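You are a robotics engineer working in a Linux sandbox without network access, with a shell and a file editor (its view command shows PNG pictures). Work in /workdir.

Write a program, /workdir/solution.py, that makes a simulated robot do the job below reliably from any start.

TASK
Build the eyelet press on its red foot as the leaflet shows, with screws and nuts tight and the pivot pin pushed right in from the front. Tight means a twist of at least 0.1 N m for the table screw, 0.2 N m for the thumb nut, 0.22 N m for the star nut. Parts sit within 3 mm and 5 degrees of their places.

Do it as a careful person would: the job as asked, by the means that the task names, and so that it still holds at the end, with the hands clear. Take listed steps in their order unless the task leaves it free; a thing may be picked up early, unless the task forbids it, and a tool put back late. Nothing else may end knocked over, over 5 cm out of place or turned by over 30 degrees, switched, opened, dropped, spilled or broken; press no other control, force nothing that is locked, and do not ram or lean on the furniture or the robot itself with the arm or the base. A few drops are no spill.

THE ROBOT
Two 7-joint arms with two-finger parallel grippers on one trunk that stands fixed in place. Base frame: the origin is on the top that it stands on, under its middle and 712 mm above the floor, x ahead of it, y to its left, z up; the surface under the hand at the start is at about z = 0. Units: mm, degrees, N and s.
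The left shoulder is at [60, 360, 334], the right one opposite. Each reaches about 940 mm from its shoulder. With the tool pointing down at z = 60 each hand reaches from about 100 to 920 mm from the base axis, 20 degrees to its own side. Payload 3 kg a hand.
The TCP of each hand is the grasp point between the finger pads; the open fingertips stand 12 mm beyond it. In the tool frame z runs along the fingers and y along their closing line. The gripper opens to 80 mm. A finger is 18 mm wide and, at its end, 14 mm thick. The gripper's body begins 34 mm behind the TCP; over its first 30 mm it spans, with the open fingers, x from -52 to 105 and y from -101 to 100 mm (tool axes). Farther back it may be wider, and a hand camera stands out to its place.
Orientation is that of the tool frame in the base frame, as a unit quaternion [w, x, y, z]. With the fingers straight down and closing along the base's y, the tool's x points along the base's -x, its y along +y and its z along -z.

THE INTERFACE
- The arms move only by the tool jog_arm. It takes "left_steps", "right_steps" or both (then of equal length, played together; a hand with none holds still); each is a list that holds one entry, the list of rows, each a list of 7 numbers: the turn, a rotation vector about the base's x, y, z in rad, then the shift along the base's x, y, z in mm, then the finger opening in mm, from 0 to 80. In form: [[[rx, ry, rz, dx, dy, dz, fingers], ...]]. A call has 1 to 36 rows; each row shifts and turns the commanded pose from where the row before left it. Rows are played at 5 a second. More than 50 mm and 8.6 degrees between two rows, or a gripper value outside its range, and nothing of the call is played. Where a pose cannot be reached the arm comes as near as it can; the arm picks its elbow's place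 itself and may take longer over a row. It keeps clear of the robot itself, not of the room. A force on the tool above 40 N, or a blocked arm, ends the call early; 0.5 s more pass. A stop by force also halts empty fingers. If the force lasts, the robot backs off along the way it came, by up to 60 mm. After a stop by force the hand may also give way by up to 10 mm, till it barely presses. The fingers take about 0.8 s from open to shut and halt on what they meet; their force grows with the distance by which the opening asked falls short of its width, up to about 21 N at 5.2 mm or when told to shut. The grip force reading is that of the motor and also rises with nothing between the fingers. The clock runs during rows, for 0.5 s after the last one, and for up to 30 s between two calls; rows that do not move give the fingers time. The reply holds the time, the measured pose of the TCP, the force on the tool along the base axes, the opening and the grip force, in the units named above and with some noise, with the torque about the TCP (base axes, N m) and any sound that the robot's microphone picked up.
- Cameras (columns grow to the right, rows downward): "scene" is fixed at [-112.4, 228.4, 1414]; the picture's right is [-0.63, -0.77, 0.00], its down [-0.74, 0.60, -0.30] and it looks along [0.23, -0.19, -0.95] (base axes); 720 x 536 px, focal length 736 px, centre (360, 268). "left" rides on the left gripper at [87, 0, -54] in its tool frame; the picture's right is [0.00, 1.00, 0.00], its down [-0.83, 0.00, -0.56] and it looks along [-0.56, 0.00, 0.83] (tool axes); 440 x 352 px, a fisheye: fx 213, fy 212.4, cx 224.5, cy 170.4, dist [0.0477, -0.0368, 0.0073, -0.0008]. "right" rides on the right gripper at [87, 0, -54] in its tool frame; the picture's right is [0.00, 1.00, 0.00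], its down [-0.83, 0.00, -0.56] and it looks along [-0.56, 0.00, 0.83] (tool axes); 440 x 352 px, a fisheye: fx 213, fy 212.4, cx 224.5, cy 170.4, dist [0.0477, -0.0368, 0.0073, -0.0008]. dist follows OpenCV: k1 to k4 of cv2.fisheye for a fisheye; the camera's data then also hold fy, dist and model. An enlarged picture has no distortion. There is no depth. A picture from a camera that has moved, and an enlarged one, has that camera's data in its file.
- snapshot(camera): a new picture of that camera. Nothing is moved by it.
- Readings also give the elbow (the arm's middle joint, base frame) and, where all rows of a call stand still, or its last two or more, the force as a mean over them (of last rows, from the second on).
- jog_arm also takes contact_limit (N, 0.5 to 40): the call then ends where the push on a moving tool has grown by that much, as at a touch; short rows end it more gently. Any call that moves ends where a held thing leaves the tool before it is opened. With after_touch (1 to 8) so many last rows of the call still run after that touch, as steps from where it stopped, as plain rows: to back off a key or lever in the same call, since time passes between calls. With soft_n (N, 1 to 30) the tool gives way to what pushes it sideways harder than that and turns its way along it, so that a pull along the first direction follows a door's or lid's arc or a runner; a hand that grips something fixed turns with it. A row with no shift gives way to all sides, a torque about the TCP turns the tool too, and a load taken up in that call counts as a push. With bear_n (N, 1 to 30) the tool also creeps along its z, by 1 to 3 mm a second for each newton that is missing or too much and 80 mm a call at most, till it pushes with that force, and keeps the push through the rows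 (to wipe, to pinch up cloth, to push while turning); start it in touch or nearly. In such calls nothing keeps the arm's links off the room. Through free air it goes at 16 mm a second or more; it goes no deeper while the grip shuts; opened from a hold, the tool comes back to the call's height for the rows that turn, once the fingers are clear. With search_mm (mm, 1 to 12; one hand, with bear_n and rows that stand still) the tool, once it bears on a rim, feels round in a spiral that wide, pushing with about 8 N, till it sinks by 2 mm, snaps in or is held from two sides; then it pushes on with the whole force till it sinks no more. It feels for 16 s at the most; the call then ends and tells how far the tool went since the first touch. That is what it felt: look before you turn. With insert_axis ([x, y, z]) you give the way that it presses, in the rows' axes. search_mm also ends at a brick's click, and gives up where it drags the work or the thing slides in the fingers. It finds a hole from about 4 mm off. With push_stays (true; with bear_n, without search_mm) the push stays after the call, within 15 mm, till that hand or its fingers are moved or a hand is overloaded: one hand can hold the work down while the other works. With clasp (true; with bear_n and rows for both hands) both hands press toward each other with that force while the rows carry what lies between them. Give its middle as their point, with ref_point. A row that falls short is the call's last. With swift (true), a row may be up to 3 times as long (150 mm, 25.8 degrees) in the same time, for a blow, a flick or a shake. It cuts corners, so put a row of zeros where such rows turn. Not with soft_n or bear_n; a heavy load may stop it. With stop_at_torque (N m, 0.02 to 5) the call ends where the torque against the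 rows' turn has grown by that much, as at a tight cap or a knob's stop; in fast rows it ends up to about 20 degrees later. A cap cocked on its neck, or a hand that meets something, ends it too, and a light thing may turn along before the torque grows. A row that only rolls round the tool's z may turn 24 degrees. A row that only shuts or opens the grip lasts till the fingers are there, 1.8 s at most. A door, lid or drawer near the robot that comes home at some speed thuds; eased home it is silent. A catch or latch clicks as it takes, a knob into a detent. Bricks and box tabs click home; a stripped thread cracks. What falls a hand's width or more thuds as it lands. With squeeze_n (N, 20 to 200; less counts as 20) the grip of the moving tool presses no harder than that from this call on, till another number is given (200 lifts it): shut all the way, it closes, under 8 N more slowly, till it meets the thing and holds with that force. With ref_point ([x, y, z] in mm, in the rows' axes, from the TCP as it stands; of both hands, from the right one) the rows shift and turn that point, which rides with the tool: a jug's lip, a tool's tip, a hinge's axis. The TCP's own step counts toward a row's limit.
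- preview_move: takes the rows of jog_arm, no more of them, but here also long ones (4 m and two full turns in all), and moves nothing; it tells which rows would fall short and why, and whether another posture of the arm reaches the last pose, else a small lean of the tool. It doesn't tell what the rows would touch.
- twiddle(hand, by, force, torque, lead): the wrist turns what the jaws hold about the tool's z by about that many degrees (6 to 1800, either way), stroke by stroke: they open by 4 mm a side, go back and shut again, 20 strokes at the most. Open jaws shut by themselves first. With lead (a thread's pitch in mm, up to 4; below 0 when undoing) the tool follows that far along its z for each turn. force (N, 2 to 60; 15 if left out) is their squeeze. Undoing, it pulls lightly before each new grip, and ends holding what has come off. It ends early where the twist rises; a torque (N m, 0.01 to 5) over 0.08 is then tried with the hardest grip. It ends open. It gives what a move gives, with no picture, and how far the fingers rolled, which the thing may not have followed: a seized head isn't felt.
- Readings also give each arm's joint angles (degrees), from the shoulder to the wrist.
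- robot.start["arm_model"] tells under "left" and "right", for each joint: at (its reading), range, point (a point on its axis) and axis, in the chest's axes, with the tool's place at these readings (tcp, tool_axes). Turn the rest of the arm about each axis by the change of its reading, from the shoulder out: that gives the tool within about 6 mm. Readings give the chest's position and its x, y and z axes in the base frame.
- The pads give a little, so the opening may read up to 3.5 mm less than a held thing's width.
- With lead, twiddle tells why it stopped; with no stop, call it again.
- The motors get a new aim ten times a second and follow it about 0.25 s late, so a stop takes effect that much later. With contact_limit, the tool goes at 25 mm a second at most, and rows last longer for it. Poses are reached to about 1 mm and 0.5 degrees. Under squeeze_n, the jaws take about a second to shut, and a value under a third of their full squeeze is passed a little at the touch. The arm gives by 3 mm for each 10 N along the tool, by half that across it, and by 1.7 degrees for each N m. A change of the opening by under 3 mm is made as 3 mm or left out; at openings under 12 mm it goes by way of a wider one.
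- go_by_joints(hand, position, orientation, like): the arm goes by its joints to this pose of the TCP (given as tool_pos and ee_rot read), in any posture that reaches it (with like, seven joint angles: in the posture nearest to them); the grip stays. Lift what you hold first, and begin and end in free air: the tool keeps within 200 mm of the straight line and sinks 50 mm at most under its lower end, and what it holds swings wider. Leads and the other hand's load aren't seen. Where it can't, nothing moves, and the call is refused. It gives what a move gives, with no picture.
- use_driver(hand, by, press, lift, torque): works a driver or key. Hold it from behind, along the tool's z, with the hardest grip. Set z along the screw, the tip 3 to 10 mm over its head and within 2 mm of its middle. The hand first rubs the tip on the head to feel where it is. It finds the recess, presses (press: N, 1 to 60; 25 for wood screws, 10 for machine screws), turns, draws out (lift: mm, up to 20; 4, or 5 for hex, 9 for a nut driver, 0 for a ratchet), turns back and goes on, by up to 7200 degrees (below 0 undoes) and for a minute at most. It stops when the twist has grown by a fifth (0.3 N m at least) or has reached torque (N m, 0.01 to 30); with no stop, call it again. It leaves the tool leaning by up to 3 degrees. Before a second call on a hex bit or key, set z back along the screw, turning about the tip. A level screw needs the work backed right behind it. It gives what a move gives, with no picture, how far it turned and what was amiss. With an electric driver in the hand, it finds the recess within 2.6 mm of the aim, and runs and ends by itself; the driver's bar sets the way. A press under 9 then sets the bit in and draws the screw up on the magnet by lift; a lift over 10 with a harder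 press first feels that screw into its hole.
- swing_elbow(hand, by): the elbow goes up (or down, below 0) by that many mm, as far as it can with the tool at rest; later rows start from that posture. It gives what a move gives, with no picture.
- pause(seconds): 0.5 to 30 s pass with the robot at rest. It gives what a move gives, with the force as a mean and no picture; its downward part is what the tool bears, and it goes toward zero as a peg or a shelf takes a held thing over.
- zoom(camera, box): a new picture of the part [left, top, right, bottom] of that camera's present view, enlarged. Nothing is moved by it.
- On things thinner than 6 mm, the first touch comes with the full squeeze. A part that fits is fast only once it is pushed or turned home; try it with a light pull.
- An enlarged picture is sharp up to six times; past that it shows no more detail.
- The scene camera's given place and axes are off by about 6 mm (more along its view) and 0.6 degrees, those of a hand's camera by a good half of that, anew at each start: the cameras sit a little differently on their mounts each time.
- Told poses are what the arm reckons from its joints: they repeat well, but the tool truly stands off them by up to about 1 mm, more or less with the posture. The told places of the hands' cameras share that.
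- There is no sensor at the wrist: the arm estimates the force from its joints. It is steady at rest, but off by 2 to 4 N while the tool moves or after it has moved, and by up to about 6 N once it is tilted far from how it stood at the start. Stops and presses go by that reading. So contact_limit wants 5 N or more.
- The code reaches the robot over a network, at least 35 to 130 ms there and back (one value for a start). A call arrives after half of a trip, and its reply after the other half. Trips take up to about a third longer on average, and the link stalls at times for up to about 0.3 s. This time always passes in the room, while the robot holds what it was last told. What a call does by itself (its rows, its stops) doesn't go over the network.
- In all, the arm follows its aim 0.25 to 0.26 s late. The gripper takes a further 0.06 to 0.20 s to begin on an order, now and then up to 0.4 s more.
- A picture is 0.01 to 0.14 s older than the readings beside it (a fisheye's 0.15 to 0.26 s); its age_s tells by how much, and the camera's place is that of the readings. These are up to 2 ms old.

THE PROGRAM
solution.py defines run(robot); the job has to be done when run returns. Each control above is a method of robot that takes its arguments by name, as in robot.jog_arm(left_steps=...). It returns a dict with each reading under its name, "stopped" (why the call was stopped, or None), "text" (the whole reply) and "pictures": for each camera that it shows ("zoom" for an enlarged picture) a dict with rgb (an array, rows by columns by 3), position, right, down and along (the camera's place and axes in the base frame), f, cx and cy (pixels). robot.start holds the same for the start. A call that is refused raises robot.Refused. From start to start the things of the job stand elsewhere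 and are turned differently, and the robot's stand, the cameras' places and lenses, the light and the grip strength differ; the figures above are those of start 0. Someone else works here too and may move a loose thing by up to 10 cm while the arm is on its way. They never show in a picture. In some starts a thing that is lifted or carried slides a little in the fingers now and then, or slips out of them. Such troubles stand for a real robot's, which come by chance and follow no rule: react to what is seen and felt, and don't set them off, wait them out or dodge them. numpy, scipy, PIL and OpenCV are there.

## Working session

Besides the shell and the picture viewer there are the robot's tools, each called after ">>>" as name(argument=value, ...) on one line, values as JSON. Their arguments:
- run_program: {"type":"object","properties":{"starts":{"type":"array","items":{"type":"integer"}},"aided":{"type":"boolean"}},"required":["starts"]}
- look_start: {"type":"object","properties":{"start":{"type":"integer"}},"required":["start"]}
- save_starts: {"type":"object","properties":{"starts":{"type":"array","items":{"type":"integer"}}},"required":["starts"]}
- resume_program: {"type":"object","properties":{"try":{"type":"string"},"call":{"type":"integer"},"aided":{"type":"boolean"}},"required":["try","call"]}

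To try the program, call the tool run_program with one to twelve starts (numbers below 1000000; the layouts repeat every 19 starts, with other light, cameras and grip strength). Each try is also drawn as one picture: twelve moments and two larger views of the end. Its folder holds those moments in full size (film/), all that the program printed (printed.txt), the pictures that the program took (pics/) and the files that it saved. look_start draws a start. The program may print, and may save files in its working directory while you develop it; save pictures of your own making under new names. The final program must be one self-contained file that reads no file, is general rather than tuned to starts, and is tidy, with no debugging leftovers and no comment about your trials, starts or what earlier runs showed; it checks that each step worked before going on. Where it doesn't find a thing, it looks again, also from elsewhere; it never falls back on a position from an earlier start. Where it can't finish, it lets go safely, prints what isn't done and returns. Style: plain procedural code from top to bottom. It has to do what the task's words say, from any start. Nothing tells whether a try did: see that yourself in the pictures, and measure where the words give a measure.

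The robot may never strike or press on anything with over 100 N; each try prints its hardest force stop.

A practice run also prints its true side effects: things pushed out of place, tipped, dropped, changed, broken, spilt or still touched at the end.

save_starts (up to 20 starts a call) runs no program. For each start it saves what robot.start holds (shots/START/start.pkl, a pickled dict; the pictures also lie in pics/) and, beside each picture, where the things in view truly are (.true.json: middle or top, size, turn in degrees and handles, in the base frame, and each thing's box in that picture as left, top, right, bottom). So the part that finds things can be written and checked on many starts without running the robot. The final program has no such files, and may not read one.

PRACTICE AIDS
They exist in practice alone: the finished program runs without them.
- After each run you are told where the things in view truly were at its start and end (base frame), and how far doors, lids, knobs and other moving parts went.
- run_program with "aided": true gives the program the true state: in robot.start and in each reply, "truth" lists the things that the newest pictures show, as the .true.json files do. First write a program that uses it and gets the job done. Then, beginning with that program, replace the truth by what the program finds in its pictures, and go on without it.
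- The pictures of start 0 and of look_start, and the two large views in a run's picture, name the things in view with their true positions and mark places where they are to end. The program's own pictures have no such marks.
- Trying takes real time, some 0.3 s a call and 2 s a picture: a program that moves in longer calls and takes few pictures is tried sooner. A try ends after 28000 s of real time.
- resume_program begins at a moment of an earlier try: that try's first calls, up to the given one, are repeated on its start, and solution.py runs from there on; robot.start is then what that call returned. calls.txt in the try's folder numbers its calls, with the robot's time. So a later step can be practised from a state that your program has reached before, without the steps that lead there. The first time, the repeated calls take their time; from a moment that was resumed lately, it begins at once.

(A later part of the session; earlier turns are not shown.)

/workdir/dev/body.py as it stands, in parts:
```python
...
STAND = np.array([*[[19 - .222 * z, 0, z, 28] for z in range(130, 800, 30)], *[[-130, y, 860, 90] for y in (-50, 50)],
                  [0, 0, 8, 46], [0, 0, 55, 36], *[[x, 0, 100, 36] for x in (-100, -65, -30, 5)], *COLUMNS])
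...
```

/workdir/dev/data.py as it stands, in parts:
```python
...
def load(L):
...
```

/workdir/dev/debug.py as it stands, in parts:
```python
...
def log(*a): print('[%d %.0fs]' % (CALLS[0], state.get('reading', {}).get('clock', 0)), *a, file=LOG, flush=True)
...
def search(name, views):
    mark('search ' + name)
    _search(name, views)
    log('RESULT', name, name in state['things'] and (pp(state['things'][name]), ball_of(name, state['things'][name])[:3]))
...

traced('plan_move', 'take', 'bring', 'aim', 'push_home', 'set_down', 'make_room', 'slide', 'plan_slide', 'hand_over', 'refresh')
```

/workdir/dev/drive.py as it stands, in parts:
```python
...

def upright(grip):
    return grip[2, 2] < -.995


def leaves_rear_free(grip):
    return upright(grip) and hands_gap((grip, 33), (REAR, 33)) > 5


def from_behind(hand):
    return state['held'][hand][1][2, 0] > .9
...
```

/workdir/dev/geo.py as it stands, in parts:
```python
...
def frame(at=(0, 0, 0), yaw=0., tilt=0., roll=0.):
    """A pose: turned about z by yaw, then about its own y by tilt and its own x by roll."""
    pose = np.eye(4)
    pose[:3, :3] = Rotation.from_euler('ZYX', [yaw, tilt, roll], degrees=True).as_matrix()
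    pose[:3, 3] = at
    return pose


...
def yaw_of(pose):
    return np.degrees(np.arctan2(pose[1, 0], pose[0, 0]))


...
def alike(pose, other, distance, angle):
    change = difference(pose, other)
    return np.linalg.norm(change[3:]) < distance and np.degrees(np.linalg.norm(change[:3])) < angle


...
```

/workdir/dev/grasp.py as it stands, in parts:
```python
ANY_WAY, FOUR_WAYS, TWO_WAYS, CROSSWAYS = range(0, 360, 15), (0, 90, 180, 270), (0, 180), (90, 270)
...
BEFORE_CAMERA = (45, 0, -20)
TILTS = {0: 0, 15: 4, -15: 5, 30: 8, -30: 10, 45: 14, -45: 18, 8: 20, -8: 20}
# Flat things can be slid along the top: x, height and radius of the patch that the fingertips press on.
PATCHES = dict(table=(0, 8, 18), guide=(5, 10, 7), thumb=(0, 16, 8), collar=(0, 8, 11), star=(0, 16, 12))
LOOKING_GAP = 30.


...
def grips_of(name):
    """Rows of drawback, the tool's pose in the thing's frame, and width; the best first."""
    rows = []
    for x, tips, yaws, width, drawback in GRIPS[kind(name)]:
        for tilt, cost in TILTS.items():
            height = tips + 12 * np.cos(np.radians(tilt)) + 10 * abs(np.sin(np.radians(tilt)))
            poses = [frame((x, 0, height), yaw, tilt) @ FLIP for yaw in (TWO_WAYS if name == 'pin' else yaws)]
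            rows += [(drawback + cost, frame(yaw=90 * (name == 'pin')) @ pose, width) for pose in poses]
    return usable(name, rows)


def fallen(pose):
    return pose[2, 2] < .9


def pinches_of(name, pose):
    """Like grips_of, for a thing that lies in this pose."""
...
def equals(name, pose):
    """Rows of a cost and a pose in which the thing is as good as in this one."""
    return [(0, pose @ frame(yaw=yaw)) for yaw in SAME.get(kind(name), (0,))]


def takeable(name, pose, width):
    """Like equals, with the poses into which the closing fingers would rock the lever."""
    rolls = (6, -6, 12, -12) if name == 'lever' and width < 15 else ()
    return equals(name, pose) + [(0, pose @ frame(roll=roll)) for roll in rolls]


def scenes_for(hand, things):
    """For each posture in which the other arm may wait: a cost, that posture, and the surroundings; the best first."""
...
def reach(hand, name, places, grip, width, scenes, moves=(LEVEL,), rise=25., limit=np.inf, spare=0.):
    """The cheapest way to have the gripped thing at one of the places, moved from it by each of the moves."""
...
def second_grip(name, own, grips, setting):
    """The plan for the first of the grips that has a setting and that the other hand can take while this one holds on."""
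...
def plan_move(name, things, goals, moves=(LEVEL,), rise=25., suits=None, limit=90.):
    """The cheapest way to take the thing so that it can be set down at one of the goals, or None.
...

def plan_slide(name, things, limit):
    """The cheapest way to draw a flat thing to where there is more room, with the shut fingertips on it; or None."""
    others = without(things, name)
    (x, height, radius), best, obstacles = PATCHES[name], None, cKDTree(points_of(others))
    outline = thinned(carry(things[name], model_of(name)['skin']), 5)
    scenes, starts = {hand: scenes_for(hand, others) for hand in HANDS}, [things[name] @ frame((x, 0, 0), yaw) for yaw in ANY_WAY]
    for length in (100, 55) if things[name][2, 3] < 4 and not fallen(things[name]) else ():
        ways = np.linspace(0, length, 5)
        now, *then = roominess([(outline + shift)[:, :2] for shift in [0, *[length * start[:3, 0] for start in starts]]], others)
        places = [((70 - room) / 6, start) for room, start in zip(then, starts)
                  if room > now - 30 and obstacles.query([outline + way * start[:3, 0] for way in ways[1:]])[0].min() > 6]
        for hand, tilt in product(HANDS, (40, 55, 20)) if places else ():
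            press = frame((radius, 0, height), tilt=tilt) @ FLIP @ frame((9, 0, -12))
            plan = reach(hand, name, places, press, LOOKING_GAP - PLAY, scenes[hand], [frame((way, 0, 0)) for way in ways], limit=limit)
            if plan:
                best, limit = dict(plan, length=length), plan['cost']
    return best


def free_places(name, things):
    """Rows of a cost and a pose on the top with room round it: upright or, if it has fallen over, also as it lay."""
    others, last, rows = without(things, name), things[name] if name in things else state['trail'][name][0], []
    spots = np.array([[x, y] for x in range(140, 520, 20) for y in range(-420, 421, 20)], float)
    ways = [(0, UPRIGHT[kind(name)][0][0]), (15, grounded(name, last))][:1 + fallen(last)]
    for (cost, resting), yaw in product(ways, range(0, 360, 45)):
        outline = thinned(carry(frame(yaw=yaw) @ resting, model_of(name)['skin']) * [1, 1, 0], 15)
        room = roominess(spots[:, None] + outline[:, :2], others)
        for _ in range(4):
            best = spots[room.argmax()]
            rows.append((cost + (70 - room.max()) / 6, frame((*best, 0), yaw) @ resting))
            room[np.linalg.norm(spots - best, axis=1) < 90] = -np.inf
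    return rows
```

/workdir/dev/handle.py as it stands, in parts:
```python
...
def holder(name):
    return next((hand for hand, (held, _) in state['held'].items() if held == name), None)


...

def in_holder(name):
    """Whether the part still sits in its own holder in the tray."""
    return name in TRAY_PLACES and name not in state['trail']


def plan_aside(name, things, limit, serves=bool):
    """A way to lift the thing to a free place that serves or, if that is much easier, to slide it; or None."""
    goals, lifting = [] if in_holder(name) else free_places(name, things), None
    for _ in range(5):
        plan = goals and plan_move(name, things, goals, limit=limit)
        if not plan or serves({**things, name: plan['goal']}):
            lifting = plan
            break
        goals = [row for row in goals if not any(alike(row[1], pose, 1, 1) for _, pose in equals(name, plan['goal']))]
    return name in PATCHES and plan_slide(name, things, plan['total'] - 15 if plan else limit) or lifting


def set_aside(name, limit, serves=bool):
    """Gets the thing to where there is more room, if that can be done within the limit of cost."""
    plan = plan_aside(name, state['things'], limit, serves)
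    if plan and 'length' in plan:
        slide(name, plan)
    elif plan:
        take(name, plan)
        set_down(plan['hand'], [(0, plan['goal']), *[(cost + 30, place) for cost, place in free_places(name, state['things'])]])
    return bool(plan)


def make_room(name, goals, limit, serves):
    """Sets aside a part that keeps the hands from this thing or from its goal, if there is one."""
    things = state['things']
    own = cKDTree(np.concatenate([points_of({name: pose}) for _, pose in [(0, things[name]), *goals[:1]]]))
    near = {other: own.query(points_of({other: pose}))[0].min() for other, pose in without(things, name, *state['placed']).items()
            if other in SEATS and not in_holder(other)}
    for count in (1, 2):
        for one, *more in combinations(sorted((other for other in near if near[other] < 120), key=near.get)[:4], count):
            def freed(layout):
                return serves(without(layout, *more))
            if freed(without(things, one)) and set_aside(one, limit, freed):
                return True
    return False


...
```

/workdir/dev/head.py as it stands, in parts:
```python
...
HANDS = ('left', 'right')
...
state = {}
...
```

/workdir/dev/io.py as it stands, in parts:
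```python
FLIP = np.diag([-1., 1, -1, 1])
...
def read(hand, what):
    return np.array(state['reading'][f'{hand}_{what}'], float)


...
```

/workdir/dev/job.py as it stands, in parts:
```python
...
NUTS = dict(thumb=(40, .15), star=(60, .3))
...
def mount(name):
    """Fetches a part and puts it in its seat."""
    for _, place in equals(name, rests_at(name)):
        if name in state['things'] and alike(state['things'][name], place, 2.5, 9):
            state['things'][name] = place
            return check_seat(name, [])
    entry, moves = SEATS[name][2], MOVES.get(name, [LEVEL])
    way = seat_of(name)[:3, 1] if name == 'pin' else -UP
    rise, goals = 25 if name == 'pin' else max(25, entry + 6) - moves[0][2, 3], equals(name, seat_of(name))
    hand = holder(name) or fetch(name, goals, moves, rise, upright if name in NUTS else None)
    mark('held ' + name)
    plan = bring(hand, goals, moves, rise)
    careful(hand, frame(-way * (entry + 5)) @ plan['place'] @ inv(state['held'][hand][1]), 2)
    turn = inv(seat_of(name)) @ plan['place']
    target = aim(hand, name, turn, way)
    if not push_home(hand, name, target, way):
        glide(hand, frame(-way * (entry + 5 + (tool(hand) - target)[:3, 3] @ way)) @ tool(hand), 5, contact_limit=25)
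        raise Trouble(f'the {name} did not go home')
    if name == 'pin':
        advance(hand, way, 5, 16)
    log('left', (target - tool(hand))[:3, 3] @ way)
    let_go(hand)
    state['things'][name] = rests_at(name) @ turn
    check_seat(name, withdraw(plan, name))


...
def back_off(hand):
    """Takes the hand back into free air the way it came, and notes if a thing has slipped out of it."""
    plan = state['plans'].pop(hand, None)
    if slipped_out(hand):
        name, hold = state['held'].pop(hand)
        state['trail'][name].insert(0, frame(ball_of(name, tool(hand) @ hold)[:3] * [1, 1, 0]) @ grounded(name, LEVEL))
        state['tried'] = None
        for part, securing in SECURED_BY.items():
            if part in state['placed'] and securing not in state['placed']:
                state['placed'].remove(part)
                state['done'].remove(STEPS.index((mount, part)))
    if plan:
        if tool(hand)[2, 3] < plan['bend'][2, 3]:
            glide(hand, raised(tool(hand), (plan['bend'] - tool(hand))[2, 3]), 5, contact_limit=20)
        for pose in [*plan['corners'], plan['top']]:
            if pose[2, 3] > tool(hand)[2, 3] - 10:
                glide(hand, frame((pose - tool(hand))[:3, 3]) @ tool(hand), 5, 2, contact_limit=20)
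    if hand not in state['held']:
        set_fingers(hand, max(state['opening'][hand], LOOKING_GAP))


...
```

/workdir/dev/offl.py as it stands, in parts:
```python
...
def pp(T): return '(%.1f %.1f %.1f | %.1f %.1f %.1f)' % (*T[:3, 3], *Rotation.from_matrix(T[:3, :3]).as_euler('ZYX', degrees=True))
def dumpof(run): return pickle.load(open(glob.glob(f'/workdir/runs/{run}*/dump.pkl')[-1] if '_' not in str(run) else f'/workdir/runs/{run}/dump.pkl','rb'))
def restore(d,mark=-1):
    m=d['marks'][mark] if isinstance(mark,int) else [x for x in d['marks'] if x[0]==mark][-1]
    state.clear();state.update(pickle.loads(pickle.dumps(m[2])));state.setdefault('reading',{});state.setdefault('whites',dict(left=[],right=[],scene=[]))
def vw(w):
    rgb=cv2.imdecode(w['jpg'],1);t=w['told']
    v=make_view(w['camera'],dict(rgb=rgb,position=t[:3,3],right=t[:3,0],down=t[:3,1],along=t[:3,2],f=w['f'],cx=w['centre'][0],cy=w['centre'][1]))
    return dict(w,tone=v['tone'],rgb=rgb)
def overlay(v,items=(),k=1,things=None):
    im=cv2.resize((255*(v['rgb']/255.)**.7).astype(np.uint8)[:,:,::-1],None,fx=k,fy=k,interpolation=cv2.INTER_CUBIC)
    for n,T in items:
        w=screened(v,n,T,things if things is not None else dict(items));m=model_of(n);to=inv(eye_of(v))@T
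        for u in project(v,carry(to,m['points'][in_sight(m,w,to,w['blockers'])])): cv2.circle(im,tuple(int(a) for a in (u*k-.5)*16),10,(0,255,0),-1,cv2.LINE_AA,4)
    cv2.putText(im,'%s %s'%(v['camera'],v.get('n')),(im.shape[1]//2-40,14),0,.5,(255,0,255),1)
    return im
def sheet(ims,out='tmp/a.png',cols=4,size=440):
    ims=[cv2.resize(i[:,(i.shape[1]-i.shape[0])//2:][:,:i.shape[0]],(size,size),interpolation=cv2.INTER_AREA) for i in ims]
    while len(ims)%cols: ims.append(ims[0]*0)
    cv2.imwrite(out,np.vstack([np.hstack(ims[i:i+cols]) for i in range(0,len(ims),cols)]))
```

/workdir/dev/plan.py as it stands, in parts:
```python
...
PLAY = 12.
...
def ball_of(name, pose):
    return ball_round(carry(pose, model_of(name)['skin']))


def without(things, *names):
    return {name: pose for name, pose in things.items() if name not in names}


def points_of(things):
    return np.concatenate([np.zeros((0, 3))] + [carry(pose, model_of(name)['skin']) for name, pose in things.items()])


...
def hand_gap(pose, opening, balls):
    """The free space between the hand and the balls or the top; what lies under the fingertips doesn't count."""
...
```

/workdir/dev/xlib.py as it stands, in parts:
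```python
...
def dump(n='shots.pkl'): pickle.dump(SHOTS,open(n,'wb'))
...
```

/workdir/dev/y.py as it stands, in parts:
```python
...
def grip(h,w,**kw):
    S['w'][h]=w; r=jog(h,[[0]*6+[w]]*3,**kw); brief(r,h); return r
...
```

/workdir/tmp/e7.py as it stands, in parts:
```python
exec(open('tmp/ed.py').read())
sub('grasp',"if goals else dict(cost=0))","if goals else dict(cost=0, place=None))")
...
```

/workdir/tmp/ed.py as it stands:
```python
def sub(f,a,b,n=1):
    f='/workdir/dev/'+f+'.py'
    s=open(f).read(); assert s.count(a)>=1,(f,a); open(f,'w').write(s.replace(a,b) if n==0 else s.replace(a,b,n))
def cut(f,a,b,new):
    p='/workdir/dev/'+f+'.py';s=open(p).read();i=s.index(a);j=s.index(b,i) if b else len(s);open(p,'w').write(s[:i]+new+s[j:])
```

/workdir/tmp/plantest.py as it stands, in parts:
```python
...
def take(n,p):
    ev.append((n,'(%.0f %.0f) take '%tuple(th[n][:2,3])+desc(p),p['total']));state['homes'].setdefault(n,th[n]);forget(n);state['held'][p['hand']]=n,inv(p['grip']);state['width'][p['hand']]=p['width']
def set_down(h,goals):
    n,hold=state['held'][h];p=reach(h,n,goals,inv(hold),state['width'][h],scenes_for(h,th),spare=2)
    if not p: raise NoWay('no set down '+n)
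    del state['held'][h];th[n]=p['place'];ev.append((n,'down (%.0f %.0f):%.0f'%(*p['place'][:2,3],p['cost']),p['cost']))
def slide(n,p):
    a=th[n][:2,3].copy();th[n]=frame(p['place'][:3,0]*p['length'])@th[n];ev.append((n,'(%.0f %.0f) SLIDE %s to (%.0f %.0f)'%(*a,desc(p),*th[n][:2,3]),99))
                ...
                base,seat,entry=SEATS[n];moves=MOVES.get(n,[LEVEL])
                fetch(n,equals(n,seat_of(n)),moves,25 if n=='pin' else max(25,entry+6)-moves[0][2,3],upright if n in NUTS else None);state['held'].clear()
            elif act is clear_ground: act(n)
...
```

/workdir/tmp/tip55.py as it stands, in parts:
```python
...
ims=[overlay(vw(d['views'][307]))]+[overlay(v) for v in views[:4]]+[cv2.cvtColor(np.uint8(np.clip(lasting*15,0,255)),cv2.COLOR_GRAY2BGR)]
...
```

```bash
cd /workdir && pkill -f plantest; cat tmp/pt3.txt | tail -n +6; cp -r dev dev_old6; cat tmp/ed.py; python - <<'P'
exec(open('tmp/ed.py').read())
sub('grasp','''TILTS = {0: 0, 15: 4, -15: 5, 30: 8, -30: 10, 45: 14, -45: 18, 8: 20, -8: 20}
# Flat things can be slid along the top: x, height and radius of the patch that the fingertips press on.
PATCHES = dict(table=(0, 8, 18), guide=(5, 10, 7), thumb=(0, 16, 8), collar=(0, 8, 11), star=(0, 16, 12))
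LOOKING_GAP = 30.
''','''# The hand's tilts and their drawbacks. At the flattest one the fingers only just reach the middle of a thing.
FLATTEST = 50
TILTS = {0: 0, 15: 4, -15: 5, 30: 8, -30: 10, 45: 14, -45: 18, 8: 20, -8: 20, FLATTEST: 20}
''')
sub('grasp','''            poses = [frame((x, 0, height), yaw, tilt) @ FLIP for yaw in (TWO_WAYS if name == 'pin' else yaws)]
''','''            poses = [frame((x, 0, height), yaw) @ frame((6 * (tilt == FLATTEST), 0, 0), 0, tilt) @ FLIP
                     for yaw in (TWO_WAYS if name == 'pin' else yaws)]
''')
cut('grasp','def plan_slide','def free_places','')
cut('handle','def slide(','def in_holder','')
cut('handle','def plan_aside','def make_room','''def plan_aside(name, things, limit, serves=bool):
    """A way to lift the thing to a free place that serves, or None."""
    goals = [] if in_holder(name) else free_places(name, things)
    for _ in range(5):
        plan = goals and plan_move(name, things, goals, limit=limit)
        if not plan or serves({**things, name: plan['goal']}):
            return plan
        goals = [row for row in goals if not any(alike(row[1], pose, 1, 1) for _, pose in equals(name, plan['goal']))]
    return None


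def set_aside(name, limit, serves=bool):
    """Gets the thing to where there is more room, if that can be done within the limit of cost."""
    plan = plan_aside(name, state['things'], limit, serves)
    if plan:
        take(name, plan)
        set_down(holder(name), [(0, plan['goal']), *[(cost + 30, place) for cost, place in free_places(name, state['things'])]])
    return bool(plan)


''')
sub('job','max(state[\'opening\'][hand], LOOKING_GAP)','max(state[\'opening\'][hand], 30.)')
sub('job',"upright if name in NUTS else None)","upright if name in NUTS else firm)")
sub('drive','''def upright(grip):
    return grip[2, 2] < -.995


''','')
sub('grasp','''def fallen(pose):''','''def upright(grip):
    return grip[2, 2] < -.995


def firm(grip):
    return not np.isclose(grip[2, 2], -np.cos(np.radians(FLATTEST)))


def fallen(pose):''')
sub('debug',"'slide', 'plan_slide', ","")
P
sed -i "s/upright if n in NUTS else None/upright if n in NUTS else firm/; /NOSLIDE/d" tmp/plantest.py; grep -n "LOOKING_GAP\|PATCHES" dev/{grasp,handle,job,drive,survey}.py; cat tmp/falltest.py; ls tmp/why*; cat tmp/why.py | head -40
```

```text
4 211s guide (178 242) take r-15:20~, guide down (280 220):1, guide (280 220) take r-15:18 [71s] | tube (84 202) take r30:18~ col37
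6 144s collar (261 303) take r15:18~ col37 | star (105 -210) take l-15:12~, star down (340 120):1, star (340 120) take l0:7 | pin (293 -391) take r0:41~
def sub(f,a,b,n=1):
    f='/workdir/dev/'+f+'.py'
    s=open(f).read(); assert s.count(a)>=1,(f,a); open(f,'w').write(s.replace(a,b) if n==0 else s.replace(a,b,n))
def cut(f,a,b,new):
    p='/workdir/dev/'+f+'.py';s=open(p).read();i=s.index(a);j=s.index(b,i) if b else len(s);open(p,'w').write(s[:i]+new+s[j:])
exec(open('dev/offl.py').read())
LAY=pickle.load(open('tmp/layouts.pkl','rb'));M=[]
def log(*a): M.append(a)
tl=lambda g:round(np.degrees(np.arcsin(g[2,0])))
for n in sys.argv[1:]:
  for _,rest,_ in ways_to_rest(n):
    state.clear();state.update(things={k:v for k,v in LAY[0].items() if k in('foot','fan','leaflet')},held={},width={},homes={},trail={},placed=[],reading={h+'_joint angles':[-45,-30,0,115,0,95,0] for h in HANDS},failed=[]);th=state['things'];t=time.time()
    for k in list(SEATS)[:list(SEATS).index(n)]: th[k]=seat_of(k);state['placed'].append(k)
    th[n]=levelled(n,frame(th['foot'][:3,3]+[-120,100,0],33)@rest)
    moves=MOVES.get(n,[LEVEL]);entry=SEATS[n][2]
    p=plan_move(n,th,equals(n,seat_of(n)),moves,25 if n=='pin' else max(25,entry+6)-moves[0][2,3],upright if n in NUTS else None,55)
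    s='%s %s pinches %d: '%(n,pp(rest)[-22:],len(pinches_of(n,th[n])))
    if p:
        s+='%s tilt %d w %.0f total %.0f'%(p['hand'],tl(p['place']@p['grip']),p['width'],p['total'])
        if 'then' in p:
            t1=time.time();s+=' then tilt %d w %.0f gap %.1f'%(tl(p['then'][0]),p['then'][1],hands_gap((p['grip'],p['width']),p['then']))
            del th[n]
            try: pose,q=meeting(n,{p['hand']:p['grip'],OTHER[p['hand']]:p['then'][0]});s+=' meet %.1f n%d %.0fs'%(*M[-1][1:3],time.time()-t1)
            except Trouble: s+=' NO MEETING'
    else: s+='NONE'
    print(s,'%.0fs'%(time.time()-t),flush=True)
tmp/why.py
tmp/why2.py
tmp/why3.py
tmp/why4.py
tmp/why5.py
exec(open('dev/offl.py').read())
LAY=pickle.load(open('tmp/layouts.pkl','rb'))
def colgap(T,op):
    local=(COLUMNS[:,:3]-T[:3,3])@T[:3,:3];local[:,1]=abs(local[:,1])
    return min((np.linalg.norm(np.maximum(np.maximum(lo-local,local-hi),0),axis=1)-COLUMNS[:,3]).min() for lo,hi in hand_boxes(op))
TILTS.update({60:20,-60:24})
for arg in sys.argv[1:]:
    L,name=arg.split(':');L=int(L)
    state.clear();state.update(things=dict(LAY[L]),held={},reading={h+'_joint angles':[-45,-30,0,115,0,95,0] for h in HANDS},failed=[]);th=state['things']
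    for n,(base,seat,entry) in SEATS.items():
        if n==name or name=='driver' and n=='anvil': break
        th[n]=th[base]@seat
    others={k:v for k,v in th.items() if k!=name};P=points_of(others);solids=np.r_[np.c_[P,np.zeros(len(P))],STAND];rows=[]
    for dr,grip,w in grips_of(name):
        for c,pl in takeable(name,th[name],w):
            T=pl@grip;g=hand_gap(T,w+PLAY,solids);cg=colgap(T,w+PLAY)
            if g<0 or cg<18: continue
            r=[]
            for h in HANDS:
                q=inverse(h,T)
                if not len(q): r.append('--');continue
                best=None
                for _,_,ar in scenes_for(h,others):
                    cl=clearance(h,q,ar);aw=awkwardness(h,q);i=np.argmin(aw+np.where(cl>10,0,100-cl))
                    if best is None or cl[i]>best[0]: best=(cl[i],aw[i],joint_room(q)[i])
                r.append('cl%.0f aw%.0f jr%.0f'%best)
            if r!=['--','--']: rows.append((min(g,8)+min(cg,36)/2-dr/10,'tilt %.0f yaw %.0f x%.0f gap %.0f col %.0f  L %s  R %s'%(np.degrees(np.arcsin(grip[2,0])),yaw_of(T@FLIP),grip[0,3],g,cg,*r)))
    print(arg,len(rows),pp(th[name]));[print('   ',r[1]) for r in sorted(rows,reverse=True)[:7]]
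```

```bash
cd /workdir && cat > tmp/cases.py <<'P'
exec(open('dev/offl.py').read())
import re
cases=[];ims=[]
for s in (57,59,62,64):
    d=dumpof(f'038_start{s}');L=open(f'runs/038_start{s}/log.txt').read().split('\n')
    seen=set();k=-1;last={}
    for i,l in enumerate(L):
        if ' MARK ' in l: k+=1
        m=re.search(r'EXAMINE (\w+) .* views (\d+) (\d+) ([\d.]+)',l)
        if m and float(m[4])>last.get(m[1],(0,))[0]: last[m[1]]=(float(m[4]),int(m[2]))
        m=re.search(r'MARK search (\w+)',l)
        if m: last.pop(m[1],0)
        m=re.search(r'TROUBLE .* no way to take the (\w+)',l)
        if m:
            n=m[1];restore(d,k+1);T=state['things'][n];key=(n,*(T[:2,3]/20).round())
            if key in seen: continue
            seen.add(key);cases.append((s,n,pickle.loads(pickle.dumps(dict(state)))));print(len(cases)-1,s,n,pp(T),ball_of(n,T)[:3],last.get(n))
            if n in last: ims.append(overlay(vw(d['views'][last[n][1]]),[(n,T)]))
pickle.dump(cases,open('tmp/cases.pkl','wb'));sheet(ims,cols=5,size=330)
P
python tmp/cases.py
```

```text
0 57 screw1 (463.4 -259.3 2.4 | -19.7 -81.5 0.0) [ 452.73 -254.4     5.29] (0.53, 338)
1 57 spring (520.7 181.9 3.3 | -159.9 -89.4 -177.0) [508.73 176.77   3.15] (0.41, 1432)
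2 59 screw1 (579.4 -323.1 2.8 | -179.8 -81.5 -0.0) [ 590.43 -322.98    5.7 ] (0.38, 338)
3 59 screw2 (394.6 -264.5 18.6 | 79.4 -76.0 -0.8) [ 391.18 -275.35   22.55] (0.46, 727)
4 59 anvil (178.0 -477.3 4.3 | -123.5 -76.0 -0.0) [ 188.24 -463.73   10.43] (0.59, 1162)
5 59 tube (230.4 -106.4 15.3 | -81.0 90.0 -175.6) [228.02 -76.5   15.3 ] (0.71, 1637)
6 62 anvil (156.6 -193.7 3.3 | 30.6 -76.0 -0.0) [ 142.7  -203.3     9.42] (0.59, 419)
7 62 spring (167.6 3.8 20.0 | -91.1 -83.9 178.5) [166.99  -9.12  18.65] (0.38, 1947)
8 64 screw1 (389.8 -259.7 -0.6 | -129.0 -0.0 0.0) [ 389.81 -259.71   10.4 ] (0.38, 345)
9 64 screw2 (388.5 -305.9 10.6 | -28.2 -81.5 0.0) [ 378.34 -299.52   13.52] (0.53, 738)
10 64 anvil (337.5 12.7 4.9 | -92.0 -76.0 -0.0) [338.32  28.85  11.04] (0.65, 1117)
11 64 spring (143.6 270.2 8.8 | 143.8 -90.0 -1.2) [153.89 262.26   8.8 ] (0.38, 2113)
12 64 ram (369.8 -85.9 22.0 | 89.0 -88.1 -178.7) [369.44 -41.8   19.19] (0.31, 2850)
13 64 lever (354.8 -120.3 40.9 | -88.9 -1.5 -0.6) [352.74 -61.36  40.92] (0.31, 3186)
```

View /workdir/tmp/a.png

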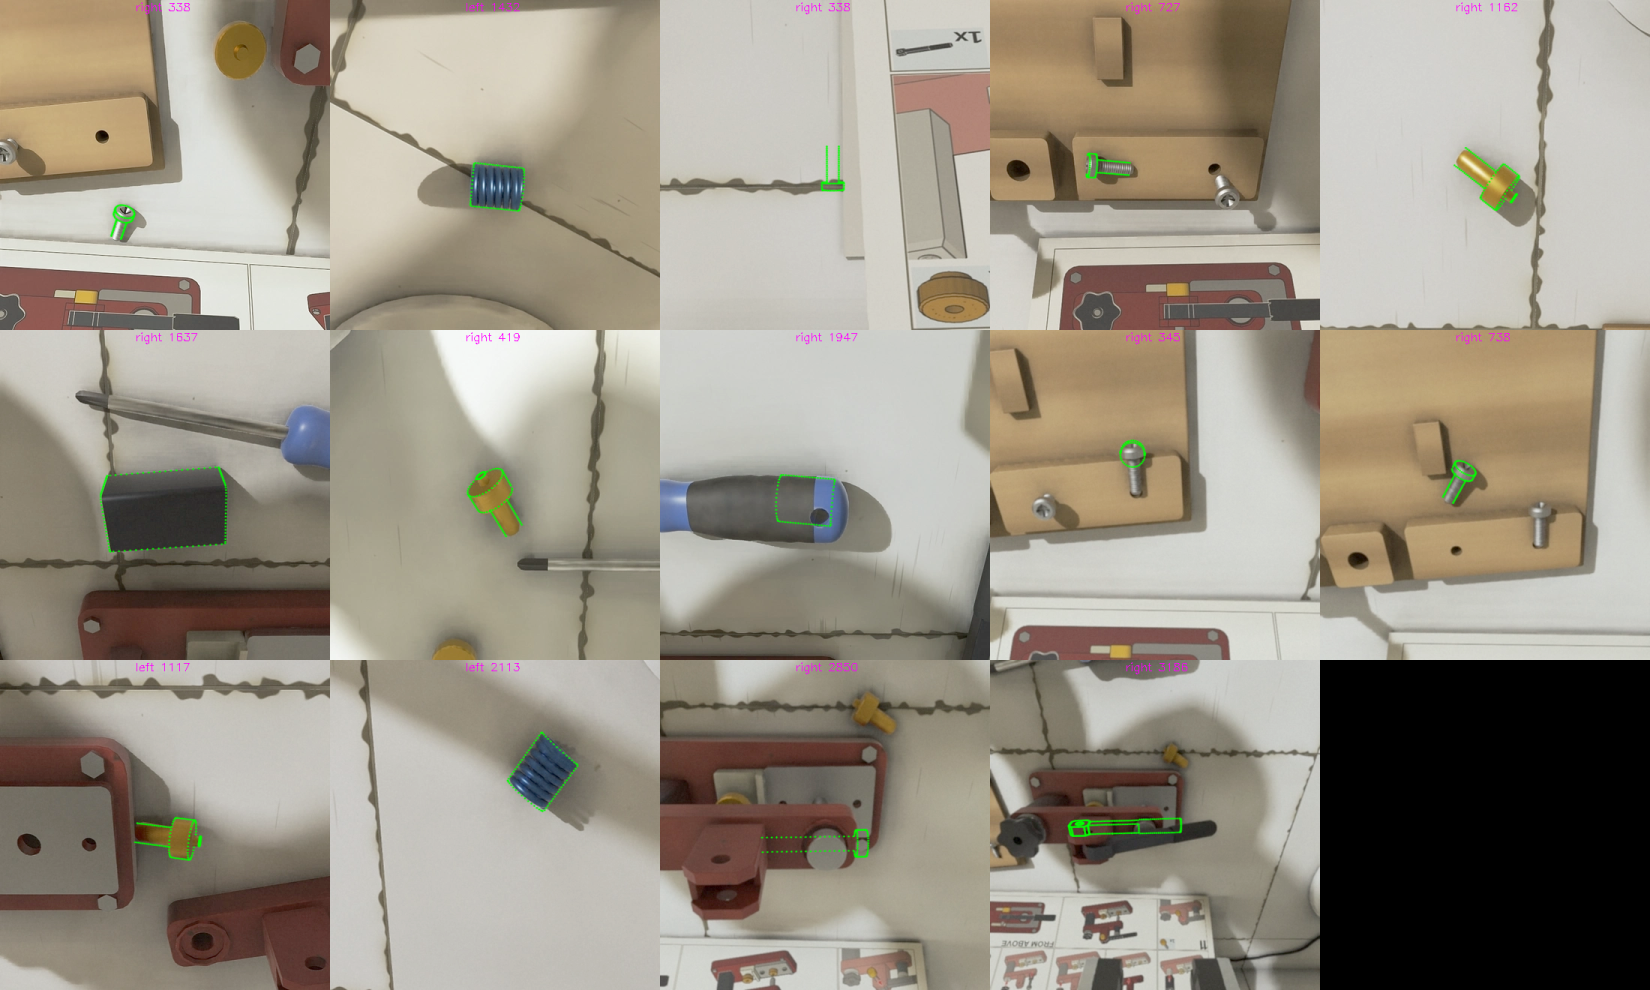

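```bash
cd /workdir && grep -h -m1 -o "the [a-z12]* has left the fingers\|the [a-z12]* \(slipped\|has slipped\)[a-z ]*" runs/0[0-3][0-7]*/log.txt runs/0[0-2][89]*/log.txt | sort | uniq -c; cat > tmp/why6.py <<'P'
exec(open('dev/offl.py').read())
from collections import Counter
def log(*a): pass
C=pickle.load(open('tmp/cases.pkl','rb'))
for k in map(int,sys.argv[1:]):
    s,n,st=C[k];state.clear();state.update(st);state['reading']={h+'_joint angles':[-45,-30,0,115,0,95,0] for h in HANDS};th=state['things'];state['failed']=[]
    others=without(th,n);P={m:points_of({m:T}) for m,T in others.items()};print('==',k,s,n,pp(th[n]))
    sc={h:scenes_for(h,others) for h in HANDS};usual=grips_of(n)
    for dr,g,w in pinches_of(n,th[n]):
        T=th[n]@g;gaps={m:hand_gap(T,w+PLAY,np.c_[p,0*p[:,0]]) for m,p in P.items()};gaps['STAND']=hand_gap(T,w+PLAY,STAND);m=min(gaps,key=gaps.get)
        r=[reach(h,n,takeable(n,th[n],w),g,w,sc[h]) for h in HANDS] if gaps[m]>2 else []
        sg=second_grip(n,(g,w),usual,lambda *a:dict(a=1))
        print('  t%d y%.0f %s %.0f'%(np.degrees(np.arcsin(T[2,0])),yaw_of(T@FLIP),m,gaps[m]),[p and round(p['cost']) for p in r],'2nd' if sg else '',end=';')
    print()
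P
python tmp/why6.py 0 1 3 4 5 6 9 10 11
```

```text
      1 the driver has left the fingers
== 0 57 screw1 (463.4 -259.3 2.4 | -19.7 -81.5 0.0)
  t0 y-20 leaflet 0 [] 2nd;  t0 y160 leaflet 0 [] 2nd;  t44 y-20 leaflet 0 [] 2nd;  t44 y160 tray 0 [] 2nd;  t-44 y-20 foot 0 [] ;  t-44 y160 foot 0 [] 2nd;  t7 y-20 leaflet 0 [] 2nd;  t-7 y-20 leaflet 0 [] 2nd;  t49 y-20 leaflet 0 [] 2nd;  t7 y160 leaflet 0 [] 2nd;  t-7 y160 leaflet 0 [] 2nd;  t49 y160 tray 0 [] 2nd;
== 1 57 spring (520.7 181.9 3.3 | -159.9 -89.4 -177.0)
  t0 y23 foot 0 [] 2nd;  t0 y-157 foot 0 [] 2nd;  t14 y23 foot 0 [] 2nd;  t14 y-157 foot 0 [] 2nd;  t-14 y23 foot 0 [] 2nd;  t-14 y-157 foot 0 [] 2nd;  t29 y23 foot 0 [] 2nd;  t29 y-157 foot 0 [] 2nd;  t-29 y23 foot 0 [] ;  t-29 y-157 foot 0 [] 2nd;  t44 y23 foot 0 [] 2nd;  t44 y-157 foot 0 [] 2nd;  t-44 y23 foot 0 [] ;  t-44 y-157 foot 0 [] 2nd;  t7 y23 foot 0 [] 2nd;  t-7 y23 foot 0 [] 2nd;  t49 y23 foot 0 [] 2nd;  t7 y-157 foot 0 [] 2nd;  t-7 y-157 foot 0 [] 2nd;  t49 y-157 foot 0 [] 2nd;
== 3 59 screw2 (394.6 -264.5 18.6 | 79.4 -76.0 -0.8)
  t0 y79 leaflet 0 [] 2nd;  t0 y-101 leaflet 0 [] 2nd;  t7 y79 leaflet 0 [] 2nd;  t-7 y79 leaflet 0 [] 2nd;  t49 y78 leaflet 0 [] 2nd;  t7 y-101 leaflet 0 [] 2nd;  t-7 y-101 leaflet 0 [] 2nd;  t49 y-101 leaflet 0 [] ;
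== 4 59 anvil (178.0 -477.3 4.3 | -123.5 -76.0 -0.0)
  t0 y-123 STAND -17 [] 2nd;  t0 y57 STAND -17 [] 2nd;  t14 y-123 STAND -13 [] 2nd;  t14 y57 STAND -18 [] 2nd;  t-14 y-123 STAND -18 [] 2nd;  t-14 y57 STAND -13 [] 2nd;  t29 y57 STAND -18 [] 2nd;  t-29 y-123 STAND -18 [] ;  t44 y-123 STAND -4 [] 2nd;  t-44 y57 foot 0 [] 2nd;  t7 y-123 STAND -15 [] 2nd;  t-7 y-123 STAND -17 [] 2nd;  t49 y-123 STAND -3 [] 2nd;  t7 y57 STAND -17 [] 2nd;  t-7 y57 STAND -15 [] 2nd;
== 5 59 tube (230.4 -106.4 15.3 | -81.0 90.0 -175.6)
  t0 y95 foot 0 [] 2nd;  t0 y-85 foot 0 [] 2nd;  t14 y95 foot 0 [] 2nd;  t14 y-85 foot 0 [] 2nd;  t-14 y95 foot 0 [] 2nd;  t-14 y-85 foot 0 [] 2nd;  t29 y95 thumb 0 [] 2nd;  t29 y-85 foot 0 [] 2nd;  t-29 y95 foot 0 [] 2nd;  t-29 y-85 thumb 0 [] 2nd;  t44 y-85 foot 0 [] 2nd;  t-44 y95 foot 0 [] 2nd;  t7 y95 foot 0 [] 2nd;  t-7 y95 foot 0 [] 2nd;  t7 y-85 foot 0 [] 2nd;  t-7 y-85 foot 0 [] 2nd;  t49 y-85 foot 0 [] 2nd;
== 6 62 anvil (156.6 -193.7 3.3 | 30.6 -76.0 -0.0)
  t0 y31 foot 0 [] 2nd;  t0 y-149 foot 0 [] 2nd;  t14 y31 foot 0 [] 2nd;  t14 y-149 foot 0 [] 2nd;  t-14 y31 foot 0 [] 2nd;  t-14 y-149 foot 0 [] 2nd;  t29 y-149 foot 0 [] 2nd;  t-29 y31 foot 0 [] ;  t44 y31 foot 0 [] 2nd;  t-44 y-149 foot 0 [] 2nd;  t7 y31 foot 0 [] 2nd;  t-7 y31 foot 0 [] 2nd;  t49 y31 foot 0 [] 2nd;  t7 y-149 foot 0 [] 2nd;  t-7 y-149 foot 0 [] 2nd;
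== 9 64 screw2 (388.5 -305.9 10.6 | -28.2 -81.5 0.0)
  t0 y-28 tray 0 [] 2nd;  t0 y152 tray 0 [] 2nd;  t44 y-28 tray 0 [] 2nd;  t44 y152 tray 0 [] 2nd;  t-44 y-28 foot 0 [] ;  t-44 y152 foot 0 [] 2nd;  t7 y-28 tray 0 [] 2nd;  t-7 y-28 tray 0 [] 2nd;  t49 y-28 leaflet 0 [] 2nd;  t7 y152 tray 0 [] 2nd;  t-7 y152 tray 0 [] 2nd;  t49 y152 tray 0 [] 2nd;
== 10 64 anvil (337.5 12.7 4.9 | -92.0 -76.0 -0.0)
  t0 y-92 foot 0 [] 2nd;  t0 y88 foot 0 [] 2nd;  t14 y-92 foot 0 [] 2nd;  t14 y88 foot 0 [] 2nd;  t-14 y-92 foot 0 [] 2nd;  t-14 y88 foot 0 [] 2nd;  t29 y88 foot 0 [] 2nd;  t-29 y-92 foot 0 [] ;  t44 y-92 foot 0 [] 2nd;  t-44 y88 foot 0 [] 2nd;  t7 y-92 foot 0 [] 2nd;  t-7 y-92 foot 0 [] 2nd;  t49 y-92 foot 0 [] 2nd;  t7 y88 foot 0 [] 2nd;  t-7 y88 foot 0 [] 2nd;
== 11 64 spring (143.6 270.2 8.8 | 143.8 -90.0 -1.2)
  t0 y143 STAND -5 [] 2nd;  t0 y-37 STAND -48 [] 2nd;  t14 y143 foot 0 [] 2nd;  t14 y-37 foot 0 [] 2nd;  t-14 y143 foot 0 [] 2nd;  t-14 y-37 foot 0 [] 2nd;  t29 y143 foot 0 [] 2nd;  t29 y-37 foot 0 [] 2nd;  t-29 y143 foot 0 [] ;  t-29 y-37 foot 0 [] 2nd;  t44 y143 foot 0 [] 2nd;  t44 y-37 foot 0 [] 2nd;  t-44 y143 foot 0 [] ;  t-44 y-37 foot 0 [] 2nd;  t7 y143 foot 0 [] 2nd;  t-7 y143 foot 0 [] 2nd;  t49 y143 foot 0 [] 2nd;  t7 y-37 foot 0 [] 2nd;  t-7 y-37 foot 0 [] 2nd;  t49 y-37 foot 0 [] 2nd;
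```

```bash
cd /workdir && cat dev/find.py dev/fit.py; sed -n 1,200p dev/see.py | grep -A22 "^def regard\|^def pictures\|^def screened"
```

```text
CORNERS = unit(np.array([[x, y, z] for x in (-1, 0, 1) for y in (-1, 0, 1) for z in (-1, 0, 1) if 0 < x * x + y * y + z * z < 3.]))


def robot_solids(camera):
    """The planes and bounding balls of the robot's parts, as things that hide."""
    balls = np.concatenate([STAND, *[arm_balls(hand, read(hand, 'joint angles'))[1][0, :17 if hand == camera else None] for hand in HANDS]])
    planes = np.dstack([np.tile(CORNERS, (len(balls), 1, 1)), -balls[:, :3] @ CORNERS.T - balls[:, 3:]])
    for hand in HANDS:
        boxes = hand_boxes(float(read(hand, 'width')))
        for low, high in np.r_[boxes[:4 if hand == camera else None], boxes[:3] * [1, -1, 1]]:
            middle, half = (low + high) / 2, np.abs(high - low) / 2 + .7
            planes = np.r_[planes, [np.c_[CORNERS, -CORNERS @ middle - np.abs(CORNERS) @ half] @ inv(tool(hand))]]
            balls = np.r_[balls, [[*carry(tool(hand), middle), np.linalg.norm(half)]]]
    return planes, balls


def look(camera, point, radius):
    """An enlarged picture of a point's surroundings, or None if the camera doesn't have it in view."""
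    lens = state['lens'][camera]
    local = carry(inv((tool(camera) if camera in HANDS else np.eye(4)) @ lens['place'] @ state['mount'][camera]), point)
    off = np.arctan2(np.hypot(*local[:2]), local[2])
    if off > 1.2:
        return None
    if lens.get('model') == 'fisheye':
        bent, distance = off * (1 + np.dot(lens['dist'], off ** np.arange(2, 9, 2))), np.linalg.norm(local)
    else:
        bent, distance = np.tan(off), local[2]
    pixel = lens['f'] * bent * unit(local[:2]) + [lens['cx'], lens['cy']]
    size, half = np.array(lens['rgb'].shape[1::-1]), lens['f'] * min(.8, radius / distance)
    if (pixel < 8 - .5 * half).any() or (pixel > size - 8 + .5 * half).any():
        return None
    box = np.r_[np.maximum(pixel - half, 0), np.minimum(pixel + half, size)]
    try:
        view = make_view(camera, ask('zoom', camera=camera, box=box.tolist())['pictures']['zoom'])
    except state['robot'].Refused:
        return None
    return dict(view, aim=np.array(point, float), robot=robot_solids(camera))


def pictures(camera, point, radius):
    """Like look, as a list that may be empty."""
    view = look(camera, point, radius)
    return [view] if view else []


def regard(camera, name, pose, margin=15):
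    """A close picture of a thing, in a list that is empty if the camera doesn't have it in view."""
    ball = ball_of(name, pose)
    return pictures(camera, ball[:3], max(35, ball[3]) + margin)


def all_things():
    return {**state['things'], **{name: tool(hand) @ hold for hand, (name, hold) in state['held'].items()}}


def screened(view, name, pose, things):
    """The view, with the solids that may hide this thing in it."""
    planes, balls = ([part] for part in view['robot'])
    for other, place in things.items():
        if other != name:
            planes.append(model_of(other)['planes'] @ inv(place))
            balls.append(carry_balls(place[None], model_of(other)['balls'])[0])
    planes, balls, eye = np.concatenate(planes), np.concatenate(balls), eye_of(view)
    own = ball_of(name, pose)
    sight, offsets = own[:3] - eye[:3, 3], balls[:, :3] - eye[:3, 3]
    share = np.clip(offsets @ sight / (sight @ sight), 0, 1)
    near = np.linalg.norm(offsets - share[:, None] * sight, axis=1) < balls[:, 3] + share * own[3]
    near &= (balls[:, 2] < 700) | (np.linalg.norm(offsets, axis=1) > balls[:, 3] + 70)
    return dict(view, blockers=planes[near] @ eye)


def settle(name, pose, views, spread, reaches=None, slack=0., things=None, about=None):
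    """Fits a thing's pose to the views; gives it with its score and how much of the thing was in sight.

    The spread is (sideways, height, tilt, yaw), or six numbers in the frame about; slack is that of each camera place.
    """
    views = [screened(view, name, pose, all_things() if things is None else things) for view in views]
    middle = frame(ball_of(name, pose)[:3]) if about is None else about
    spread = np.array(spread)[[0, 0, 1, 2, 2, 3]] if about is None else spread
    stops = np.unique([np.round(view['told'][:3, 3]) for view in views], axis=0, return_inverse=True)[1].ravel()
    cameras = [inv(eye_of(view)) for view in views]

    def places(x):
        moved = middle @ nudge(x[:6]) @ inv(middle) @ pose
        return moved, [nudge([*x[6 + 3 * stop:9 + 3 * stop], 0, 0, 0]) @ moved for stop in stops]
    x = fit(model_of(name), views, lambda x: [camera @ place for camera, place in zip(cameras, places(x)[1])],
            np.r_[spread, np.full(3 * stops.max() + 3, slack + .01)], reaches)
    moved, seen = places(x)
    colour_share = 0 if about is not None else .3 if things is None else 1
    score, share = np.array([evidence(name, place, view, colour_share) for place, view in zip(seen, views)]).T
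    weight = np.where(share > .2, share ** 2, 0)
    return moved, score @ weight / (weight.sum() + .05), weight.sum()


def best_views(pose, views, name):
    """From each camera place, the picture that has the thing nearest its middle."""
    middle, chosen = ball_of(name, pose)[:3], {}
    for view in sorted(views, key=lambda view: -np.linalg.norm(view['aim'] - middle)):
        pixel = project(view, carry(inv(eye_of(view)), middle))
        if (pixel > 0).all() and (pixel < view['size']).all():
            chosen[tuple(np.round(view['told'][:3, 3]))] = view
    return list(chosen.values())


def overlap(name, pose, things):
    """Whether the thing would lie inside one of the others."""
    for other, place in things.items():
        for a, b, relative in ((name, other, inv(place) @ pose), (other, name, inv(pose) @ place)):
            planes = model_of(b)['planes']
            inside = ((planes[..., :3] @ carry(relative, model_of(a)['patch']).T + planes[..., 3:]).max(1) < 1).any(0)
            if other not in (name, 'tray') and inside.mean() > .4:
                return True
    return False


def candidates(wanted, views, half, step=2., slack=1.5, count=4):
    """Rows of score, name and pose for the likeliest few of each wanted (name, resting pose, yaws); the best first."""
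    guesses = sorted([(*guess, view) for view in views for guess in suggest(view, half, wanted, step)], key=lambda g: -g[0])
    names = list(dict.fromkeys(row[0] for row in wanted))
    known, rated = without(all_things(), *names), []
    for name in names:
        spread, checked, tried = (2 * step, 4, 2 if name in LYING else .01, 4), [], []
        for _, _, pose, view in [guess for guess in guesses if guess[1] == name][:10 * count]:
            if pose[0, 3] < BACK_WALL and not overlap(name, pose, known):
                pose, score, sight = settle(name, pose, [view], (step, .1, .01, 3), (5, 3), 0, known)
                checked.append((score * min(1, 2 * sight), pose))
        for _, pose in sorted(checked, key=lambda entry: -entry[0]):
            seen = best_views(pose, views, name)
            if seen and len(tried) < count and not any(alike(pose, other, 12, 20) for other in tried):
                tried.append(pose)
                pose, score, sight = settle(name, pose, seen, spread, (10, 6, 4, 2), slack, known)
                rated.append((score * (.9 + .1 * min(sight, 2)), name, pose))
    return sorted(rated, key=lambda entry: -entry[0])


def find(names, views, half, step=2., slack=1.5):
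    """Searches the views for the named things, standing upright, and notes those that it finds. Gives the names of the others."""
    missing = list(names)
    for score, name, pose in candidates([(name, *row) for name in names for row in UPRIGHT[name]], views, half, step, slack) if names else ():
        if name in missing and score > SURE.get(name, .4) and not overlap(name, pose, without(all_things(), *missing)):
            state['things'][name] = pose
            missing.remove(name)
    return missing
def project(view, points):
    """Pixels of points that are given in the camera's frame."""
    return points[..., :2] / np.maximum(points[..., 2:], 1.) * view['f'] + view['centre']


def hidden(points, eye, planes):
    """Which points have a solid between them and the eye."""
    if not len(planes) or not len(points):
        return np.zeros(len(points), bool)
    start = planes[..., :3] @ points.T + planes[..., 3:]
    slope = (planes[..., :3] @ eye + planes[..., 3])[..., None] - start
    cut = -start / np.where(np.abs(slope) < 1e-9, 1e-9, slope)
    enter = np.where(slope <= -1e-9, cut, 0).max(1)
    leave = np.where(slope > -1e-9, cut, 1).min(1)
    return (leave > enter).any(0)


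def in_sight(model, view, to_camera, blockers=None):
    """Indices of the model's edge samples that the picture shows; blockers are planes in the camera's frame."""
    eye = inv(to_camera)[:3, 3]
    ray = unit(eye - model['points'])
    one, two = dot(ray, model['face1']), dot(ray, model['face2'])
    seen = np.where(model['smooth'], one * two < 0, np.maximum(one, two) > .05)
    points = carry(to_camera, model['points'])
    pixels = project(view, points)
    seen &= (points[:, 2] > 20) & (pixels > 4).all(1) & (pixels < view['size'] - 4).all(1)
    seen &= np.abs(dot(ray, model['along'])) < .985
    index = np.flatnonzero(seen)
    index = index[~hidden(model['points'][index], eye, model['planes'])]
    if blockers is not None:
        index = index[~hidden(points[index], np.zeros(3), blockers)]
    return index


def edge_profiles(model, view, to_camera, index, reach):
    """Pixels and normals of the samples, and the edge strength along each normal, a pixel a step."""
    pixels = project(view, carry(to_camera, model['points'][index]))
    ahead = project(view, carry(to_camera, model['points'][index] + .1 * model['along'][index]))
    along = unit(ahead - pixels)
    normal = along[:, ::-1] * [1, -1]
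    line = pixels[:, None] - .5 + np.arange(-reach - 2, reach + 3)[:, None] * normal[:, None]
    colours = sum(cv2.remap(view['tone'], (line + s * along[:, None]).astype(np.float32), None, cv2.INTER_LINEAR,
                            borderMode=cv2.BORDER_REPLICATE) for s in (-2, 0, 2)) / 3
    return pixels, normal, np.linalg.norm(colours[:, 2:] - colours[:, :-2], axis=2) / view['grain']


def nearest_edges(strength, reach):
    """For each profile, the offset and the sureness of its likeliest edge."""
    left, mid, right = strength[:, :-2], strength[:, 1:-1], strength[:, 2:]
    offsets = np.arange(-reach, reach + 1)
    sure = np.where((mid >= left) & (mid > right), mid * mid / (mid * mid + 30), 0)
    merit = sure * np.minimum(mid, 60) ** .3 / (1 + (1.5 * offsets / reach) ** 2)
    pick = np.arange(len(mid)), merit.argmax(1)
    shift = .5 * (left[pick] - right[pick]) / np.minimum(left[pick] - 2 * mid[pick] + right[pick], -1e-6)
    return offsets[pick[1]] + np.clip(shift, -.5, .5), sure[pick]


def rough_fit(model, views, placed, spread):
    """Of many unknowns drawn within the spread, those that lay most of the model on edges."""
    best, samples = np.zeros(len(spread)), []
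    steps = [placed(.1 * e) for e in np.eye(len(best))]
    for k, (view, to_camera) in enumerate(zip(views, placed(best))):
        index = in_sight(model, view, to_camera, view.get('blockers'))
        if len(index) >= 8:
            index = index[::1 + len(index) // 150]
            pixels, normal, _ = edge_profiles(model, view, to_camera, index, 1)
            slopes = 10 * np.array([project(view, carry(step[k], model['points'][index])) - pixels for step in steps])
            kinds = np.round(np.arctan2(normal[:, 1], normal[:, 0]) * 8 / np.pi).astype(int) % 8
            samples.append((np.array(list(edge_maps(view, 1).values())), kinds, pixels, slopes, model['weight'][index]))
    for share in (1, .5, .25, .1):
        tries = np.r_[[best], best + share * spread * state['chance'].normal(size=(600, len(best)))]
        merit = -.01 * dot(tries / spread, tries / spread)
        for maps, kinds, pixels, slopes, weight in samples:
            spots = np.clip(pixels + np.tensordot(tries, slopes, 1), 0, np.array(maps.shape[:0:-1]) - 1).astype(int)
            merit += maps[kinds, spots[..., 1], spots[..., 0]] @ weight / weight.sum() / len(samples)
        best = tries[merit.argmax()]
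    return best


def fit(model, views, placed, spread, reaches=None):
    """The unknowns that lay the model's edges on the pictures' edges.

    placed(x) gives the model's pose in each view's camera frame; spread is how far each unknown may be from 0.
    Edges are sought within each of the reaches (pixels) in turn, or without them within the whole spread.
    """
    spread = np.array(spread, float)
    x = np.zeros(len(spread)) if reaches else rough_fit(model, views, placed, spread)
    for reach in reaches or (5, 4, 3, 2, 2):
        matches = []
        for view, to_camera in zip(views, placed(x)):
            index = in_sight(model, view, to_camera, view.get('blockers'))
            if len(index) < 8:
                matches.append((np.zeros((0, 3)), np.zeros((0, 2)), np.zeros(0), np.zeros(0)))
                continue
            pixels, normal, strength = edge_profiles(model, view, to_camera, index, reach)
            offset, sure = nearest_edges(strength, reach)
            weight = model['weight'][index]
            matches.append((model['points'][index], normal, dot(normal, pixels) + offset, sure * weight / weight.mean()))

        def misses(values):
            return np.concatenate([dot(m[1], project(view, carry(to_camera, m[0]))) - m[2]
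                                   for m, view, to_camera in zip(matches, views, placed(values))])
        weight = np.concatenate([m[3] for m in matches])
        miss = misses(x)
        slopes = np.array([(misses(x + 1e-3 * e) - miss) * 1e3 for e in np.eye(len(x))]).T
        step = np.zeros(len(x))
        for scale in np.maximum(reach * np.array([.6, .4, .3, .2, .2]), .7):
            w = weight / (1 + ((miss + slopes @ step) / scale) ** 2) ** 2 / (9 + scale ** 2)
            step = -np.linalg.solve(slopes.T @ (slopes * w[:, None]) + np.diag(spread ** -2),
                                    slopes.T @ (w * miss) + x / spread ** 2)
        x = x + step
    return x
```

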